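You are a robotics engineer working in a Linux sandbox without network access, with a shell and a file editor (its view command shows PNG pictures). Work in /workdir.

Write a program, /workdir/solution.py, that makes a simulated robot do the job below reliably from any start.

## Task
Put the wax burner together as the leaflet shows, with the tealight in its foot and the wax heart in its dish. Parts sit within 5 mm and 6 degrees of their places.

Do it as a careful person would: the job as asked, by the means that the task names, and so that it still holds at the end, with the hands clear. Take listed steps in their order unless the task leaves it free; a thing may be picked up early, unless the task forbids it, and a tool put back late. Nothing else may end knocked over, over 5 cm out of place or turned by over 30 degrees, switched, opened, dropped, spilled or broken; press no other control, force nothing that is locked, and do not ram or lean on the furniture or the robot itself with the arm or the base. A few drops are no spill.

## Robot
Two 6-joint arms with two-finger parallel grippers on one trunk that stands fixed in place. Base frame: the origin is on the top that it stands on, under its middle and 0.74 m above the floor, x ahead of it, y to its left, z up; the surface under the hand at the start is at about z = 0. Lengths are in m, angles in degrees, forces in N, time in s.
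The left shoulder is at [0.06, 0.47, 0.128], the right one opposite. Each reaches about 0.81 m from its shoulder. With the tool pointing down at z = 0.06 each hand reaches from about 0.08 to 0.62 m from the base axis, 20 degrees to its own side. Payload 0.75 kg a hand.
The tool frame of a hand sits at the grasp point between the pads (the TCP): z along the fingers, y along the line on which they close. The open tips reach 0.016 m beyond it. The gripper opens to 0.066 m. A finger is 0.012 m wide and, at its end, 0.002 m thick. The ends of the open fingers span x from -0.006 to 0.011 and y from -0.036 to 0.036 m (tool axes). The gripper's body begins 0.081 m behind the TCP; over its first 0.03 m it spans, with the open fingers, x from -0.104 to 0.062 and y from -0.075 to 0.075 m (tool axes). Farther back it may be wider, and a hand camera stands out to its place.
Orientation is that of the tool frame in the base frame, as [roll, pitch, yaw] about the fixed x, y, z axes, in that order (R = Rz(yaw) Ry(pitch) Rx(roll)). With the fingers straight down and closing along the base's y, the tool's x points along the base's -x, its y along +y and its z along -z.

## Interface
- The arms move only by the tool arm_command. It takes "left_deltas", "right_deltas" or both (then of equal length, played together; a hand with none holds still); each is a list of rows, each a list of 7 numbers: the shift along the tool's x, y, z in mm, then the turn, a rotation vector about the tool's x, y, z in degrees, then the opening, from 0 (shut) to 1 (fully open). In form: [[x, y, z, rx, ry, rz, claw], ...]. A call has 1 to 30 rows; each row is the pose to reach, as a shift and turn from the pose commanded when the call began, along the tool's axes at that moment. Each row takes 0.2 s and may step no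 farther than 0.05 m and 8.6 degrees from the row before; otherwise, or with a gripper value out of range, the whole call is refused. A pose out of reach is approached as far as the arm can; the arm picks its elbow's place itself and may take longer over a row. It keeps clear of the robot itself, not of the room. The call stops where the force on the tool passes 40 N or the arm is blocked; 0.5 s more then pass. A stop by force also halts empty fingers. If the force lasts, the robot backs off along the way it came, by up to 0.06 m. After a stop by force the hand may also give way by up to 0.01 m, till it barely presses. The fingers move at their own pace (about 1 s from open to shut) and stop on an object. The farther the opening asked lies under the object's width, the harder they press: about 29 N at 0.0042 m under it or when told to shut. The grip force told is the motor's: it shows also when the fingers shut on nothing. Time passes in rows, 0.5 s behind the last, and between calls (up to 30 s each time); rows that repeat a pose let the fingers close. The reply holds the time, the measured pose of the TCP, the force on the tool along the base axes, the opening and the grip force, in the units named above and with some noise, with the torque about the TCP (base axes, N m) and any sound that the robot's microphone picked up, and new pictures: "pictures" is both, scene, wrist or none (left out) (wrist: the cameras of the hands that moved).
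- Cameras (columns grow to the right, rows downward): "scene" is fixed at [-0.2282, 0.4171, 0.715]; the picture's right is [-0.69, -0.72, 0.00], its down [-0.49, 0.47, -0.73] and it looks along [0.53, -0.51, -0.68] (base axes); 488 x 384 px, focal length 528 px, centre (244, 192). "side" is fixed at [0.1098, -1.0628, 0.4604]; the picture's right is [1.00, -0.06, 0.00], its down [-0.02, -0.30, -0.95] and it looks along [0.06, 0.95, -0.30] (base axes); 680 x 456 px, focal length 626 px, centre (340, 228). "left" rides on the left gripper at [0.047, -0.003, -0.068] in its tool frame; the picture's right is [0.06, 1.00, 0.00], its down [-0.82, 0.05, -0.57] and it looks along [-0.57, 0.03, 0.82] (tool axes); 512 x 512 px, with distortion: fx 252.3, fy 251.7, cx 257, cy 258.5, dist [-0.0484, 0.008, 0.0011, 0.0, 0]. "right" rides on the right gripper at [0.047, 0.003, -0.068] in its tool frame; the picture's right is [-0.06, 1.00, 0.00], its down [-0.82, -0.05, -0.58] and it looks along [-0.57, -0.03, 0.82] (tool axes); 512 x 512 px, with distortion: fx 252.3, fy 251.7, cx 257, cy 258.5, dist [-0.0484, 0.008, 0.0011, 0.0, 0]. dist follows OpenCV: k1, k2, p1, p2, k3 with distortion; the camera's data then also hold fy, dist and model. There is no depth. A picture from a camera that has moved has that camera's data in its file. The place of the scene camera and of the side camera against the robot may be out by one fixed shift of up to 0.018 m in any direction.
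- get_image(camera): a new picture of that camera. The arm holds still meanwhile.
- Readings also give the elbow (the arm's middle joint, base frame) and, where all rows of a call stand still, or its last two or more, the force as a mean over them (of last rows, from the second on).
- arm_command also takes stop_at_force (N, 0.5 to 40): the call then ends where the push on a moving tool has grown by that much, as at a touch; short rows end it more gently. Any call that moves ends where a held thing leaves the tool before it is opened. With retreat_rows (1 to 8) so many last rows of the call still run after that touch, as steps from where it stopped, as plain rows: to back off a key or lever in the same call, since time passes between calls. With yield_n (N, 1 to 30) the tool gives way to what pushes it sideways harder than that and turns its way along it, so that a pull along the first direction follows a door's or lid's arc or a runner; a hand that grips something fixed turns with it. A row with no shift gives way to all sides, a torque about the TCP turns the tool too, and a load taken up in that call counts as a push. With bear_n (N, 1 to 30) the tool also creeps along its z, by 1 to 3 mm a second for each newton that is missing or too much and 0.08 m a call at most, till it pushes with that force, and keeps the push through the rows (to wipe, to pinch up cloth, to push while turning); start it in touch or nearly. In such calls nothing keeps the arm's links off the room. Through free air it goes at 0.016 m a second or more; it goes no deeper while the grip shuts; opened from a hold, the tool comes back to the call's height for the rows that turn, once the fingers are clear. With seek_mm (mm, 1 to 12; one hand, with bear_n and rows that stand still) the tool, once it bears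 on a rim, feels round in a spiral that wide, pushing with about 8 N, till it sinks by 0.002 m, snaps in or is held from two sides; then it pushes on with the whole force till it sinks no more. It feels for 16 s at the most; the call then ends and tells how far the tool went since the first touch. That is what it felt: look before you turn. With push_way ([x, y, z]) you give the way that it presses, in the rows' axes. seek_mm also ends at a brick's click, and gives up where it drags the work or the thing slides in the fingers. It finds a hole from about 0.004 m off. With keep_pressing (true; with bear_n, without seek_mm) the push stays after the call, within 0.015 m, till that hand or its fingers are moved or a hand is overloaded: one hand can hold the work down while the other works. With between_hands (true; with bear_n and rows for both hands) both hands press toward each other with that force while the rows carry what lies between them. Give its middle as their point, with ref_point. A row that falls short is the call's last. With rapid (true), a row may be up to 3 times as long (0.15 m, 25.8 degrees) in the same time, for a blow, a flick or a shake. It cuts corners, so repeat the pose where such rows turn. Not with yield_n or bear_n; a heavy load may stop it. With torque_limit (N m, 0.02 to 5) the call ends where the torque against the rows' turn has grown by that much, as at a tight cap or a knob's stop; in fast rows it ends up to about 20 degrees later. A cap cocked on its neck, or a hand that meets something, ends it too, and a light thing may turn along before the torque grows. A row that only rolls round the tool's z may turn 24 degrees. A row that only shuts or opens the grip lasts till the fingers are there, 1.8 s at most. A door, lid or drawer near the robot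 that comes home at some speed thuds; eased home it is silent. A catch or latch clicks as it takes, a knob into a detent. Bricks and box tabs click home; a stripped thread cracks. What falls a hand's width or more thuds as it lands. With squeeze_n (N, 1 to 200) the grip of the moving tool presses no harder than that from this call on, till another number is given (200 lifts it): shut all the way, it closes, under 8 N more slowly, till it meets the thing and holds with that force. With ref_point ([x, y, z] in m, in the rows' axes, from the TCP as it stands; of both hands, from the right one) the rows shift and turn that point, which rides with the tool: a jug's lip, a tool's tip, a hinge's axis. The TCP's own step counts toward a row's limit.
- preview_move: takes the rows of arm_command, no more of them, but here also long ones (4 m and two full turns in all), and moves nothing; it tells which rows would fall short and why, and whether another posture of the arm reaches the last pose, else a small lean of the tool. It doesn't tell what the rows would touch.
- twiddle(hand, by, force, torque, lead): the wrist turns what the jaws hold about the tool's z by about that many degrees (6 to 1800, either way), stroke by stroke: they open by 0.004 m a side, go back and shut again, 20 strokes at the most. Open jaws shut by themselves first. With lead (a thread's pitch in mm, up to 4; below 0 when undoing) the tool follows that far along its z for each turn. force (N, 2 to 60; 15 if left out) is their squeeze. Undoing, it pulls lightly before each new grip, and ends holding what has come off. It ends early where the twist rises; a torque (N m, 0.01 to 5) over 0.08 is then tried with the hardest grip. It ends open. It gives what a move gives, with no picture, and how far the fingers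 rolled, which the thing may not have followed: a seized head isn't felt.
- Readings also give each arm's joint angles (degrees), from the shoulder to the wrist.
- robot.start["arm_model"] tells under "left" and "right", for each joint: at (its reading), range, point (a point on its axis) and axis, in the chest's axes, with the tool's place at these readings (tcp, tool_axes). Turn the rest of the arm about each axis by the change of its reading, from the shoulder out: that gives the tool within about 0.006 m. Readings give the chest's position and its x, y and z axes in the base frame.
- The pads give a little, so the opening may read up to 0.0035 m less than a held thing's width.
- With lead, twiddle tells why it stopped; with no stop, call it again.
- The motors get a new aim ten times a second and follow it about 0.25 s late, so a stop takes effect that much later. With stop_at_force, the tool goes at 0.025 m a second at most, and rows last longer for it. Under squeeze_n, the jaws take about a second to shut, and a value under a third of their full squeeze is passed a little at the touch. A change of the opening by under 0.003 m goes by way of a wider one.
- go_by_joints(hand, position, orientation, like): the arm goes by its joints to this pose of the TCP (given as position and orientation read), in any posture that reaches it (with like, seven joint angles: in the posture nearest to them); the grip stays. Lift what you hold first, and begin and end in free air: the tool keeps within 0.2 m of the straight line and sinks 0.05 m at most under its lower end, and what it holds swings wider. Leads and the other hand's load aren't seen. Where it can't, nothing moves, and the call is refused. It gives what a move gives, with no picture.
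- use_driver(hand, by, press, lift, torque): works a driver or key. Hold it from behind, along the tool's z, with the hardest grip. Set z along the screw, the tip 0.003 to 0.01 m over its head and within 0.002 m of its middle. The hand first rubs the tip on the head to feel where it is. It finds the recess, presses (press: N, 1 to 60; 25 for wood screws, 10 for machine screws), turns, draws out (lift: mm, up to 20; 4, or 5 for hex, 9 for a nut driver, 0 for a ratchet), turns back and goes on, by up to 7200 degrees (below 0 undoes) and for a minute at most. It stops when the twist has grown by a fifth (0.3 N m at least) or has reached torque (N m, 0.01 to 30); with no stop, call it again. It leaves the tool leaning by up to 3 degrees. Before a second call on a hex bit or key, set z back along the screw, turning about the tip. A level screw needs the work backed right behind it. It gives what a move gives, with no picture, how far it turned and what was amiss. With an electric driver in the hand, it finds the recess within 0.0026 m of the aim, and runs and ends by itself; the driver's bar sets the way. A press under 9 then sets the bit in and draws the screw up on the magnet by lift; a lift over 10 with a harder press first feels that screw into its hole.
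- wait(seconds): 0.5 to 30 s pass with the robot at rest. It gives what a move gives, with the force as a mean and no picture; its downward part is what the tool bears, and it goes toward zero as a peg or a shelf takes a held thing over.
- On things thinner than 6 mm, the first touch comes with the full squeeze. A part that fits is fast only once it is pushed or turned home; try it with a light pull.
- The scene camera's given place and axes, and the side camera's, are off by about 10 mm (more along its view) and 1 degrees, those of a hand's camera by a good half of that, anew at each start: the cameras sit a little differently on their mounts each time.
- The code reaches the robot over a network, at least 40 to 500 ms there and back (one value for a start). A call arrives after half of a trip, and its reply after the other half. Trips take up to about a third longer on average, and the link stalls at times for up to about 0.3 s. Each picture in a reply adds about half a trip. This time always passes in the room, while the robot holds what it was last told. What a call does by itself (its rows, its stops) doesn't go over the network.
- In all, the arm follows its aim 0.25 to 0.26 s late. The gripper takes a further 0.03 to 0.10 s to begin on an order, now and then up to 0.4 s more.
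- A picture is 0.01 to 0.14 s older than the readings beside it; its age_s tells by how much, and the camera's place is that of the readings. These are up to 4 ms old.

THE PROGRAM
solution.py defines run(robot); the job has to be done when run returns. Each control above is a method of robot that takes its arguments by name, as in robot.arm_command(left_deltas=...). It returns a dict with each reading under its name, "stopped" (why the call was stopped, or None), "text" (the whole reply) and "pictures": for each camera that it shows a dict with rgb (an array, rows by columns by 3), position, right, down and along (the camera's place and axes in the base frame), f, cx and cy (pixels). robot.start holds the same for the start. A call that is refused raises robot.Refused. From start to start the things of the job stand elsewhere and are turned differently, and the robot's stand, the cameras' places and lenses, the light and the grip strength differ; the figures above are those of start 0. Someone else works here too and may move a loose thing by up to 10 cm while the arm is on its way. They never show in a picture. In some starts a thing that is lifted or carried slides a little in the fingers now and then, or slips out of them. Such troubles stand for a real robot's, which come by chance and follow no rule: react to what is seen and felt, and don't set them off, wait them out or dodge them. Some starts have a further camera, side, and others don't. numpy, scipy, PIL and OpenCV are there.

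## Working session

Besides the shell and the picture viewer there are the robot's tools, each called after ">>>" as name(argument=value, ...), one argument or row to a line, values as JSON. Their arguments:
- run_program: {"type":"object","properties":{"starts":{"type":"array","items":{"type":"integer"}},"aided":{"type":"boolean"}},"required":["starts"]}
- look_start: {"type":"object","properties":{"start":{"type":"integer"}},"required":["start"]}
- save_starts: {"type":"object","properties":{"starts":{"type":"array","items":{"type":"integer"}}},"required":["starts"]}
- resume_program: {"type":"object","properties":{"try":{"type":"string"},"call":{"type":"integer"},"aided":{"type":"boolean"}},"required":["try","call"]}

Start 0 reads:
clock: 0.0
left_position: [0.2772, 0.2204, 0.3031]
left_orientation: [179.4, -0.5, 179.9]
left_ft_force: [0.4, 0.5, -0.1]
left_wrist_torque: [0.01, 0.02, 0.02]
left_gripper_width: 0.0661
left_gripper_force: 0.1
left_joint angles: [49.0, -3.2, 0.0, 79.4, 0.0, 104.7, 48.8]
left_elbow: [0.0891, 0.4372, 0.432]
right_position: [0.3396, -0.0939, 0.2236]
right_orientation: [-179.3, -0.5, -179.7]
right_ft_force: [0.8, -0.8, -0.3]
right_wrist_torque: [0.03, -0.03, 0.03]
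right_gripper_width: 0.0663
right_gripper_force: 0.0
right_joint angles: [53.4, 23.6, 0.0, 57.9, 0.0, 99.4, 53.1]
right_elbow: [0.1631, -0.3284, 0.3798]
chest position: [0.0, -0.0002, 0.128]
chest axes: [[1.0, 0.0004, 0.0], [-0.0004, 1.0, 0.0], [0.0, 0.0, 1.0]]
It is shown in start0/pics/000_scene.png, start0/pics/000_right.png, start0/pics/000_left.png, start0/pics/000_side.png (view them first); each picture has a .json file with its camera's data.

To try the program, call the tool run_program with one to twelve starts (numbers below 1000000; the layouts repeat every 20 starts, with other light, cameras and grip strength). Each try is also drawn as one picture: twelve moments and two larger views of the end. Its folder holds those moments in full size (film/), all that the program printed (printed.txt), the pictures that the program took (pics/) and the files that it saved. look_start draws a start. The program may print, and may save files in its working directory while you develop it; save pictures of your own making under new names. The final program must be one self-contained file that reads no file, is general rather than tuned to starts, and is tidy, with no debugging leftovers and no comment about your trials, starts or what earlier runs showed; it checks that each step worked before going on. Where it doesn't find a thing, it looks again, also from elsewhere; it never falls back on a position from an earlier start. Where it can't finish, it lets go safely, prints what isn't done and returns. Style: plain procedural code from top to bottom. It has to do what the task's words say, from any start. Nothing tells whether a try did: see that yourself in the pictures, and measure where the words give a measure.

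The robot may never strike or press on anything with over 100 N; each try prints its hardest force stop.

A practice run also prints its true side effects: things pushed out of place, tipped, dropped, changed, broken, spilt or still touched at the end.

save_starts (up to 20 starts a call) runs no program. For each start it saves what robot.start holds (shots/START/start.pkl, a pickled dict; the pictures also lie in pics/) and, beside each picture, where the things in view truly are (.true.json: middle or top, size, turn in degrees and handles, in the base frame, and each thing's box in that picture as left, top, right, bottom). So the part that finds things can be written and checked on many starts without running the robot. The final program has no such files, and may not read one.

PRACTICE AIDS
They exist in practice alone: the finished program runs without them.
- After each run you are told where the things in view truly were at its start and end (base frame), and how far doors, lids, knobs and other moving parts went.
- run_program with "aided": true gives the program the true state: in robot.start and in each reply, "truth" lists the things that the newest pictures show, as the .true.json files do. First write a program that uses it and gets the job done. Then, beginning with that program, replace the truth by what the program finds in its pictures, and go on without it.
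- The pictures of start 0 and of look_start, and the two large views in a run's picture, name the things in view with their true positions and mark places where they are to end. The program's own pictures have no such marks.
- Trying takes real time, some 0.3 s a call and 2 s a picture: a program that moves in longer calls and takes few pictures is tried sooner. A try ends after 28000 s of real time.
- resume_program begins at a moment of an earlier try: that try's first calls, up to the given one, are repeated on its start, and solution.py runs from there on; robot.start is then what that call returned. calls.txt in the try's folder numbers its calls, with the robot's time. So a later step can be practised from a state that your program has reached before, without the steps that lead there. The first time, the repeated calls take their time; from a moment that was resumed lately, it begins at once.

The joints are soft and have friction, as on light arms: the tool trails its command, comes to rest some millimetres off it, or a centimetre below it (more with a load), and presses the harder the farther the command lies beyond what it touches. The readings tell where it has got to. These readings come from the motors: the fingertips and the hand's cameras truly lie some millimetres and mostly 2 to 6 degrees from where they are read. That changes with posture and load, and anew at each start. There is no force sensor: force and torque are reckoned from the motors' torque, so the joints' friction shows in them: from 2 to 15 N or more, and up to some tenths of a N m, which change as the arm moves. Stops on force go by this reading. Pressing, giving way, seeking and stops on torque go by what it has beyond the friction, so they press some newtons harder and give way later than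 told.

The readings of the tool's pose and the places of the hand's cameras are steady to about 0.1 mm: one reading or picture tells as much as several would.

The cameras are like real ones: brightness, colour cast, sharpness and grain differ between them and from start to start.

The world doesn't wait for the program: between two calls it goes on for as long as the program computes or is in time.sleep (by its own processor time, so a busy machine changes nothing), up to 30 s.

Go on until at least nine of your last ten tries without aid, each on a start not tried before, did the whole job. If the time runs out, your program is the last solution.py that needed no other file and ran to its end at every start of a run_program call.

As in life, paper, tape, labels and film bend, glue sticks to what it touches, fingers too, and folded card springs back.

```bash
cd /workdir; ls -laR . | head -50; for f in start0/pics/*.json; do echo $f; cat $f; echo; done; nproc; free -g; python3 -c "import cv2,scipy,numpy;print(cv2.__version__,scipy.__version__,numpy.__version__)"; pip list 2>/dev/null
```

```text
.:
total 16
drwxr-xr-x  4 agent agent 4096 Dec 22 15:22 .
drwxr-xr-x 22 root  root  4096 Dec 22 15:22 ..
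drwxr-xr-x  2 agent agent 4096 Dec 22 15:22 pics
drwxr-xr-x  3 agent agent 4096 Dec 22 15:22 start0

./pics:
total 8
drwxr-xr-x 2 agent agent 4096 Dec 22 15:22 .
drwxr-xr-x 4 agent agent 4096 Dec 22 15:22 ..

./start0:
total 12
drwxr-xr-x 3 agent agent 4096 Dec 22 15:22 .
drwxr-xr-x 4 agent agent 4096 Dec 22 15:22 ..
drwxr-xr-x 2 agent agent 4096 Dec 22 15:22 pics

./start0/pics:
total 1308
drwxr-xr-x 2 agent agent   4096 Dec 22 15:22 .
drwxr-xr-x 3 agent agent   4096 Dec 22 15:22 ..
-rw-r--r-- 1 agent agent    271 Jan  1  1970 000_left.json
-rw-r--r-- 1 agent agent 310336 Jan  1  1970 000_left.png
-rw-r--r-- 1 agent agent    274 Jan  1  1970 000_right.json
-rw-r--r-- 1 agent agent 321472 Jan  1  1970 000_right.png
-rw-r--r-- 1 agent agent    199 Jan  1  1970 000_scene.json
-rw-r--r-- 1 agent agent 284041 Jan  1  1970 000_scene.png
-rw-r--r-- 1 agent agent    199 Jan  1  1970 000_side.json
-rw-r--r-- 1 agent agent 393187 Jan  1  1970 000_side.png
start0/pics/000_left.json
{"position": [0.2303, 0.2168, 0.3711], "right": [-0.0578, 0.9982, 0.0116], "down": [0.8217, 0.041, 0.5686], "along": [0.5671, 0.0424, -0.8225], "f": 252.3, "cx": 257.0, "cy": 258.5, "fy": 251.7, "dist": [-0.0484, 0.008, 0.0011, 0.0, 0], "model": "radial", "age_s": 0.042}
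start0/pics/000_right.json
{"position": [0.293, -0.0905, 0.2907], "right": [0.0554, 0.9984, -0.0124], "down": [0.8217, -0.0385, 0.5686], "along": [0.5672, -0.0418, -0.8226], "f": 252.3, "cx": 257.0, "cy": 258.5, "fy": 251.7, "dist": [-0.0484, 0.008, 0.0011, 0.0, 0], "model": "radial", "age_s": 0.021}
start0/pics/000_scene.json
{"position": [-0.2282, 0.4171, 0.715], "right": [-0.6902, -0.7236, 0.0], "down": [-0.4909, 0.4682, -0.7347], "along": [0.5317, -0.5071, -0.6784], "f": 527.5, "cx": 244.0, "cy": 192.0, "age_s": 0.021}
start0/pics/000_side.json
{"position": [0.1098, -1.0628, 0.4604], "right": [0.9979, -0.0641, 0.0], "down": [-0.0191, -0.2979, -0.9544], "along": [0.0612, 0.9524, -0.2985], "f": 626.4, "cx": 340.0, "cy": 228.0, "age_s": 0.032}
2
               total        used        free      shared  buff/cache   available
Mem:               3           0           3           0           0           3
Swap:              0           0           0
4.12.0 1.16.1 2.3.5
```

View /workdir/start0/pics/000_scene.png

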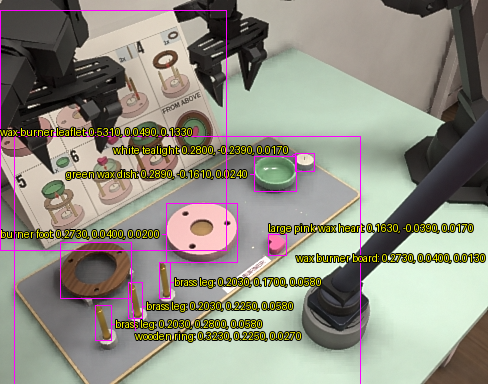

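View /workdir/start0/pics/000_right.png

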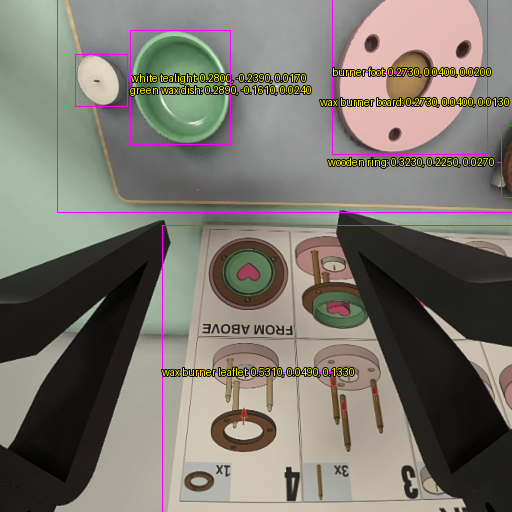

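View /workdir/start0/pics/000_left.png

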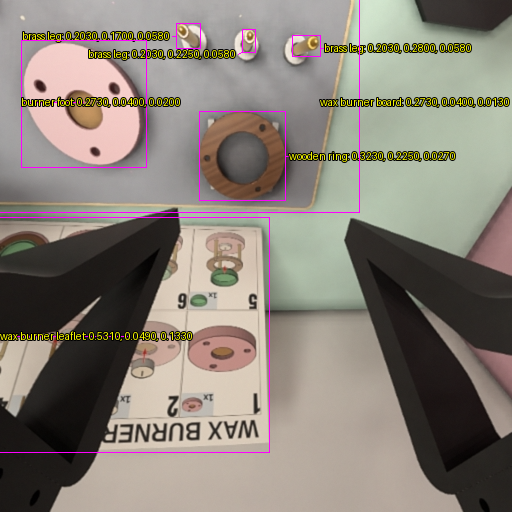

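View /workdir/start0/pics/000_side.png

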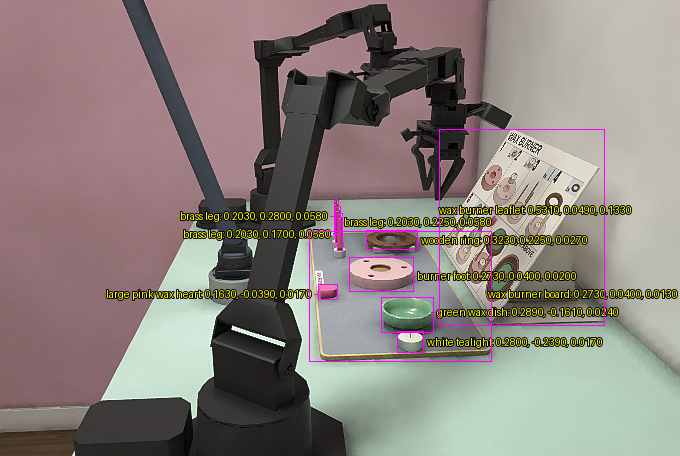

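>>> save_starts(
  starts=[0,1,2,3,4,5,6,7,8,9,10,11,12,13,14,15,16,17,18,19],
)

```text
shots/0: start.pkl, pics/000_scene.true.json, pics/000_right.true.json, pics/000_left.true.json, pics/000_side.true.json
shots/1: start.pkl, pics/000_scene.true.json, pics/000_right.true.json, pics/000_left.true.json, pics/000_side.true.json
shots/2: start.pkl, pics/000_scene.true.json, pics/000_right.true.json, pics/000_left.true.json, pics/000_side.true.json
shots/3: start.pkl, pics/000_scene.true.json, pics/000_right.true.json, pics/000_left.true.json, pics/000_side.true.json
shots/4: start.pkl, pics/000_scene.true.json, pics/000_right.true.json, pics/000_left.true.json, pics/000_side.true.json
shots/5: start.pkl, pics/000_scene.true.json, pics/000_right.true.json, pics/000_left.true.json, pics/000_side.true.json
shots/6: start.pkl, pics/000_scene.true.json, pics/000_right.true.json, pics/000_left.true.json, pics/000_side.true.json
shots/7: start.pkl, pics/000_scene.true.json, pics/000_right.true.json, pics/000_left.true.json, pics/000_side.true.json
shots/8: start.pkl, pics/000_scene.true.json, pics/000_right.true.json, pics/000_left.true.json, pics/000_side.true.json
shots/9: start.pkl, pics/000_scene.true.json, pics/000_right.true.json, pics/000_left.true.json, pics/000_side.true.json
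shots/10: start.pkl, pics/000_scene.true.json, pics/000_right.true.json, pics/000_left.true.json, pics/000_side.true.json
shots/11: start.pkl, pics/000_scene.true.json, pics/000_right.true.json, pics/000_left.true.json, pics/000_side.true.json
shots/12: start.pkl, pics/000_scene.true.json, pics/000_right.true.json, pics/000_left.true.json, pics/000_side.true.json
shots/13: start.pkl, pics/000_scene.true.json, pics/000_right.true.json, pics/000_left.true.json, pics/000_side.true.json
shots/14: start.pkl, pics/000_scene.true.json, pics/000_right.true.json, pics/000_left.true.json, pics/000_side.true.json
shots/15: start.pkl, pics/000_scene.true.json, pics/000_right.true.json, pics/000_left.true.json, pics/000_side.true.json
shots/16: start.pkl, pics/000_scene.true.json, pics/000_right.true.json, pics/000_left.true.json, pics/000_side.true.json
shots/17: start.pkl, pics/000_scene.true.json, pics/000_right.true.json, pics/000_left.true.json, pics/000_side.true.json
shots/18: start.pkl, pics/000_scene.true.json, pics/000_right.true.json, pics/000_left.true.json, pics/000_side.true.json
shots/19: start.pkl, pics/000_scene.true.json, pics/000_right.true.json, pics/000_left.true.json, pics/000_side.true.json
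```

```bash
cd /workdir; ls shots/0 shots/0/pics; cat shots/0/pics/000_scene.true.json; echo; python3 -c "
import pickle
s=pickle.load(open('shots/0/start.pkl','rb'))
for k,v in s.items():
    if k=='pictures':
        for c,p in v.items(): print(c,{a:(b if a!='rgb' else b.shape) for a,b in p.items()})
    else: print(k,repr(v))
"
```

```text
shots/0:
pics
start.pkl

shots/0/pics:
000_left.json
000_left.png
000_left.true.json
000_right.json
000_right.png
000_right.true.json
000_scene.json
000_scene.png
000_scene.true.json
000_side.json
000_side.png
000_side.true.json
{"time_s": 0.0, "things": [{"name": "white tealight", "centre": [0.28, -0.239, 0.017], "size": [0.038, 0.038, 0.016], "yaw": 4.0, "tilt": 0, "foot_top_z": [0.009, 0.025], "box": [295, 153, 314, 171]}, {"name": "brass leg", "centre": [0.203, 0.17, 0.058], "size": [0.01, 0.01, 0.096], "yaw": -90.0, "tilt": 0, "foot_top_z": [0.01, 0.106], "box": [159, 262, 170, 298]}, {"name": "brass leg", "centre": [0.203, 0.225, 0.058], "size": [0.01, 0.01, 0.096], "yaw": -90.0, "tilt": 0, "foot_top_z": [0.01, 0.106], "box": [128, 282, 142, 318]}, {"name": "brass leg", "centre": [0.203, 0.28, 0.058], "size": [0.01, 0.01, 0.096], "yaw": -90.0, "tilt": 0, "foot_top_z": [0.01, 0.106], "box": [95, 305, 111, 340]}, {"name": "wooden ring", "centre": [0.323, 0.225, 0.027], "size": [0.112, 0.112, 0.008], "yaw": -60.0, "tilt": 0, "foot_top_z": [0.023, 0.031], "box": [60, 242, 131, 298]}, {"name": "green wax dish", "centre": [0.289, -0.161, 0.024], "size": [0.084, 0.084, 0.029], "yaw": 91.0, "tilt": 0, "foot_top_z": [0.009, 0.038], "box": [254, 156, 296, 191]}, {"name": "large pink wax heart", "centre": [0.163, -0.039, 0.017], "size": [0.035, 0.03, 0.016], "yaw": -38.0, "tilt": 0, "foot_top_z": [0.009, 0.025], "box": [268, 234, 286,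 255]}, {"name": "burner foot", "centre": [0.273, 0.04, 0.02], "size": [0.124, 0.124, 0.022], "yaw": -90.0, "tilt": 0, "foot_top_z": [0.009, 0.031], "box": [166, 203, 237, 262]}, {"name": "wax burner board", "centre": [0.273, 0.04, 0.013], "size": [0.6, 0.26, 0.026], "yaw": -90.0, "tilt": 0, "foot_top_z": [0.0, 0.026], "box": [14, 136, 360, 384]}, {"name": "wax burner leaflet", "centre": [0.531, 0.049, 0.133], "size": [0.42, 0.193, 0.265], "yaw": -91.0, "tilt": 0, "foot_top_z": [0.0, 0.265], "box": [0, 10, 226, 250]}]}
stopped None
text 'clock: 0.0\nleft_position: [0.2772, 0.2204, 0.3031]\nleft_orientation: [179.4, -0.5, 179.9]\nleft_ft_force: [0.4, 0.5, -0.1]\nleft_wrist_torque: [0.01, 0.02, 0.02]\nleft_gripper_width: 0.0661\nleft_gripper_force: 0.1\nleft_joint angles: [49.0, -3.2, 0.0, 79.4, 0.0, 104.7, 48.8]\nleft_elbow: [0.0891, 0.4372, 0.432]\nright_position: [0.3396, -0.0939, 0.2236]\nright_orientation: [-179.3, -0.5, -179.7]\nright_ft_force: [0.8, -0.8, -0.3]\nright_wrist_torque: [0.03, -0.03, 0.03]\nright_gripper_width: 0.0663\nright_gripper_force: 0.0\nright_joint angles: [53.4, 23.6, 0.0, 57.9, 0.0, 99.4, 53.1]\nright_elbow: [0.1631, -0.3284, 0.3798]\nchest position: [0.0, -0.0002, 0.128]\nchest axes: [[1.0, 0.0004, 0.0], [-0.0004, 1.0, 0.0], [0.0, 0.0, 1.0]]'
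clock 0.0
left_position [0.2772, 0.2204, 0.3031]
left_orientation [179.4, -0.5, 179.9]
left_ft_force [0.4, 0.5, -0.1]
left_wrist_torque [0.01, 0.02, 0.02]
left_gripper_width 0.0661
left_gripper_force 0.1
left_joint angles [49.0, -3.2, 0.0, 79.4, 0.0, 104.7, 48.8]
left_elbow [0.0891, 0.4372, 0.432]
right_position [0.3396, -0.0939, 0.2236]
right_orientation [-179.3, -0.5, -179.7]
right_ft_force [0.8, -0.8, -0.3]
right_wrist_torque [0.03, -0.03, 0.03]
right_gripper_width 0.0663
right_gripper_force 0.0
right_joint angles [53.4, 23.6, 0.0, 57.9, 0.0, 99.4, 53.1]
right_elbow [0.1631, -0.3284, 0.3798]
chest position [0.0, -0.0002, 0.128]
chest axes [[1.0, 0.0004, 0.0], [-0.0004, 1.0, 0.0], [0.0, 0.0, 1.0]]
scene {'position': array([-0.2282,  0.4171,  0.715 ]), 'right': array([-0.6902, -0.7236,  0.    ]), 'down': array([-0.4909,  0.4682, -0.7347]), 'along': array([ 0.5317, -0.5071, -0.6784]), 'f': 527.5, 'cx': 244.0, 'cy': 192.0, 'age_s': 0.021, 'rgb': (384, 488, 3)}
right {'position': array([ 0.293 , -0.0905,  0.2907]), 'right': array([ 0.0554,  0.9984, -0.0124]), 'down': array([ 0.8217, -0.0385,  0.5686]), 'along': array([ 0.5672, -0.0418, -0.8226]), 'f': 252.3, 'cx': 257.0, 'cy': 258.5, 'fy': 251.7, 'dist': array([-0.0484,  0.008 ,  0.0011,  0.    ,  0.    ]), 'model': 'radial', 'age_s': 0.021, 'rgb': (512, 512, 3)}
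left {'position': array([0.2303, 0.2168, 0.3711]), 'right': array([-0.0578,  0.9982,  0.0116]), 'down': array([0.8217, 0.041 , 0.5686]), 'along': array([ 0.5671,  0.0424, -0.8225]), 'f': 252.3, 'cx': 257.0, 'cy': 258.5, 'fy': 251.7, 'dist': array([-0.0484,  0.008 ,  0.0011,  0.    ,  0.    ]), 'model': 'radial', 'age_s': 0.042, 'rgb': (512, 512, 3)}
side {'position': array([ 0.1098, -1.0628,  0.4604]), 'right': array([ 0.9979, -0.0641,  0.    ]), 'down': array([-0.0191, -0.2979, -0.9544]), 'along': array([ 0.0612,  0.9524, -0.2985]), 'f': 626.4, 'cx': 340.0, 'cy': 228.0, 'age_s': 0.032, 'rgb': (456, 680, 3)}
arm_model {'left': {'at': [48.99, -3.23, 0.0, 79.37, 0.02, 104.69, 48.84], 'range': [[-175.0, 175.0], [-104.0, 70.0], [0.0, 0.0], [2.0, 178.0], [-175.0, 175.0], [-105.0, 126.0], [-175.0, 175.0]], 'point': [[0.06, 0.47, -0.048], [0.06, 0.47, 0.0], [0.06, 0.47, 0.0], [0.0879, 0.4379, 0.3029], [0.2153, 0.2914, 0.3508], [0.279, 0.2181, 0.3748], [0.278, 0.2192, 0.27]], 'axis': [[0.0, 0.0, -1.0], [0.7546, 0.6561, 0.0], [0.0, 0.0, 0.0], [0.7546, 0.6561, 0.0], [-0.637, 0.7327, -0.2395], [0.7547, 0.6561, -0.0003], [0.0097, -0.0108, 0.9999]], 'slides': [False, False, False, False, False, False, False], 'tcp': [0.2772, 0.2202, 0.1751], 'tool_axes': [[-1.0, 0.0019, 0.0089], [0.002, 0.9999, 0.0107], [-0.0089, 0.0108, -0.9999]]}, 'right': {'at': [53.35, 23.63, 0.0, 57.87, 0.0, 99.38, 53.06], 'range': [[-175.0, 175.0], [-104.0, 70.0], [0.0, 0.0], [2.0, 178.0], [-175.0, 175.0], [-105.0, 126.0], [-175.0, 175.0]], 'point': [[0.06, -0.47, -0.048], [0.06, -0.47, 0.0], [0.06, -0.47, 0.0], [0.1644, -0.3297, 0.251], [0.2824, -0.171, 0.2805], [0.3415, -0.0917, 0.2953], [0.3405, -0.093, 0.1906]], 'axis': [[0.0, 0.0, 1.0], [-0.8023, 0.5969, 0.0], [0.0, 0.0, 0.0], [-0.8023, 0.5969, 0.0], [0.5903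, 0.7935, 0.1477], [-0.8023, 0.5969, 0.0001], [-0.0094, -0.0125, -0.9999]], 'slides': [False, False, False, False, False, False, False], 'tcp': [0.3397, -0.0942, 0.0956], 'tool_axes': [[-1.0, -0.0043, 0.0086], [-0.0044, 0.9999, -0.0124], [-0.0086, -0.0125, -0.9999]]}}
```

```bash
cd /workdir; mkdir -p dev tmp; cat > dev/mont.py <<'E'
import pickle,cv2,numpy as np
for cam in ['scene','left','right','side']:
    ims=[]
    for i in range(20):
        s=pickle.load(open(f'shots/{i}/start.pkl','rb'))
        p=s['pictures'].get(cam)
        im=p['rgb'][...,::-1].copy()
        if cam=='scene': print(i,im.shape,[c for c in s['pictures']],p['position'],p['along'],s['left_position'],s['right_position'])
        im=cv2.resize(im,(400,int(400*{'scene':384/488,'side':456/680}.get(cam,1))),interpolation=cv2.INTER_AREA)
        cv2.putText(im,str(i),(5,25),0,0.9,(0,255,255),2)
        ims.append(im)
    cv2.imwrite(f'tmp/m_{cam}.png',np.vstack([np.hstack(ims[i*5:i*5+5]) for i in range(4)]))
E
python3 dev/mont.py
```

```text
0 (384, 488, 3) ['scene', 'right', 'left', 'side'] [-0.2282  0.4171  0.715 ] [ 0.5317 -0.5071 -0.6784] [0.2772, 0.2204, 0.3031] [0.3396, -0.0939, 0.2236]
1 (384, 488, 3) ['scene', 'right', 'left', 'side'] [-0.3015  0.4255  0.7139] [ 0.5117 -0.5235 -0.6812] [0.335, 0.2501, 0.2495] [0.3479, -0.0592, 0.2238]
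2 (384, 488, 3) ['scene', 'right', 'left', 'side'] [-0.1726  0.4849  0.8194] [ 0.3291 -0.5192 -0.7887] [0.315, 0.3874, 0.2828] [0.2894, 0.0024, 0.2238]
3 (384, 488, 3) ['scene', 'right', 'left', 'side'] [-0.259  -0.5619  0.6178] [ 0.434   0.703  -0.5635] [0.2924, 0.1993, 0.3032] [0.2877, -0.0288, 0.2563]
4 (384, 488, 3) ['scene', 'right', 'left', 'side'] [-0.2051  0.3688  0.7017] [ 0.5431 -0.484  -0.6861] [0.3189, 0.151, 0.2247] [0.3336, -0.1146, 0.2243]
5 (384, 488, 3) ['scene', 'right', 'left', 'side'] [-0.2647 -0.403   0.7334] [ 0.447   0.519  -0.7286] [0.3262, 0.1333, 0.224] [0.3376, -0.1015, 0.2241]
6 (384, 488, 3) ['scene', 'right', 'left', 'side'] [-0.3834 -0.5696  0.7731] [ 0.5204  0.6184 -0.5889] [0.3424, 0.4575, 0.2774] [0.3954, -0.4694, 0.2037]
7 (384, 488, 3) ['scene', 'right', 'left', 'side'] [-0.2347 -0.6016  0.616 ] [ 0.4519  0.6756 -0.5826] [0.341, 0.0904, 0.2242] [0.3103, -0.1671, 0.2473]
8 (384, 488, 3) ['scene', 'right', 'left', 'side'] [-0.5796 -0.6948  0.7874] [ 0.5941  0.5855 -0.5515] [0.3222, 0.1437, 0.2244] [0.3302, -0.1233, 0.2243]
9 (384, 488, 3) ['scene', 'right', 'left', 'side'] [-0.1749  0.458   0.7113] [ 0.5259 -0.5173 -0.6752] [0.3759, 0.2343, 0.2244] [0.3482, -0.0567, 0.2231]
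10 (384, 488, 3) ['scene', 'right', 'left', 'side'] [-0.3847 -0.6351  0.951 ] [ 0.4322  0.5878 -0.6839] [0.3934, 0.3999, 0.2253] [0.2881, -0.0156, 0.2236]
11 (384, 488, 3) ['scene', 'right', 'left', 'side'] [-0.212   0.4366  0.747 ] [ 0.4592 -0.5234 -0.7178] [0.3387, 0.2449, 0.2518] [0.3486, -0.0577, 0.2231]
12 (384, 488, 3) ['scene', 'right', 'left', 'side'] [-0.1915  0.4408  0.7218] [ 0.5204 -0.5144 -0.6816] [0.309, 0.1716, 0.2925] [0.3235, -0.1405, 0.2242]
13 (384, 488, 3) ['scene', 'right', 'left', 'side'] [-0.3876  0.5935  1.1654] [ 0.4889 -0.4297 -0.7591] [0.2707, 0.4095, 0.3164] [0.3959, -0.4703, 0.2033]
14 (384, 488, 3) ['scene', 'right', 'left', 'side'] [-0.1242  0.4617  0.8124] [ 0.4483 -0.4994 -0.7414] [0.4324, 0.3334, 0.2252] [0.3372, -0.1022, 0.224]
15 (384, 488, 3) ['scene', 'right', 'left', 'side'] [-0.2694 -0.6269  1.1117] [ 0.4004  0.4846 -0.7777] [0.3658, 0.2005, 0.2249] [0.2698, -0.1023, 0.271]
16 (384, 488, 3) ['scene', 'right', 'left', 'side'] [0.5119 0.463  0.7472] [-0.3506 -0.5338 -0.7695] [0.2824, 0.2129, 0.3236] [0.3423, -0.0835, 0.2235]
17 (384, 488, 3) ['scene', 'right', 'left', 'side'] [ 0.5577 -0.4333  0.656 ] [-0.3557  0.6325 -0.688 ] [0.2964, 0.2953, 0.2966] [0.2888, -0.0085, 0.2228]
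18 (384, 488, 3) ['scene', 'right', 'left', 'side'] [-0.0965  0.3708  0.7962] [ 0.3624 -0.5278 -0.7682] [0.3246, 0.1373, 0.2243] [0.3342, -0.1113, 0.2241]
19 (384, 488, 3) ['scene', 'right', 'left', 'side'] [-0.6115 -0.9172  1.165 ] [ 0.496   0.5788 -0.6473] [0.3669, 0.1982, 0.2245] [0.3332, -0.1144, 0.2243]
```

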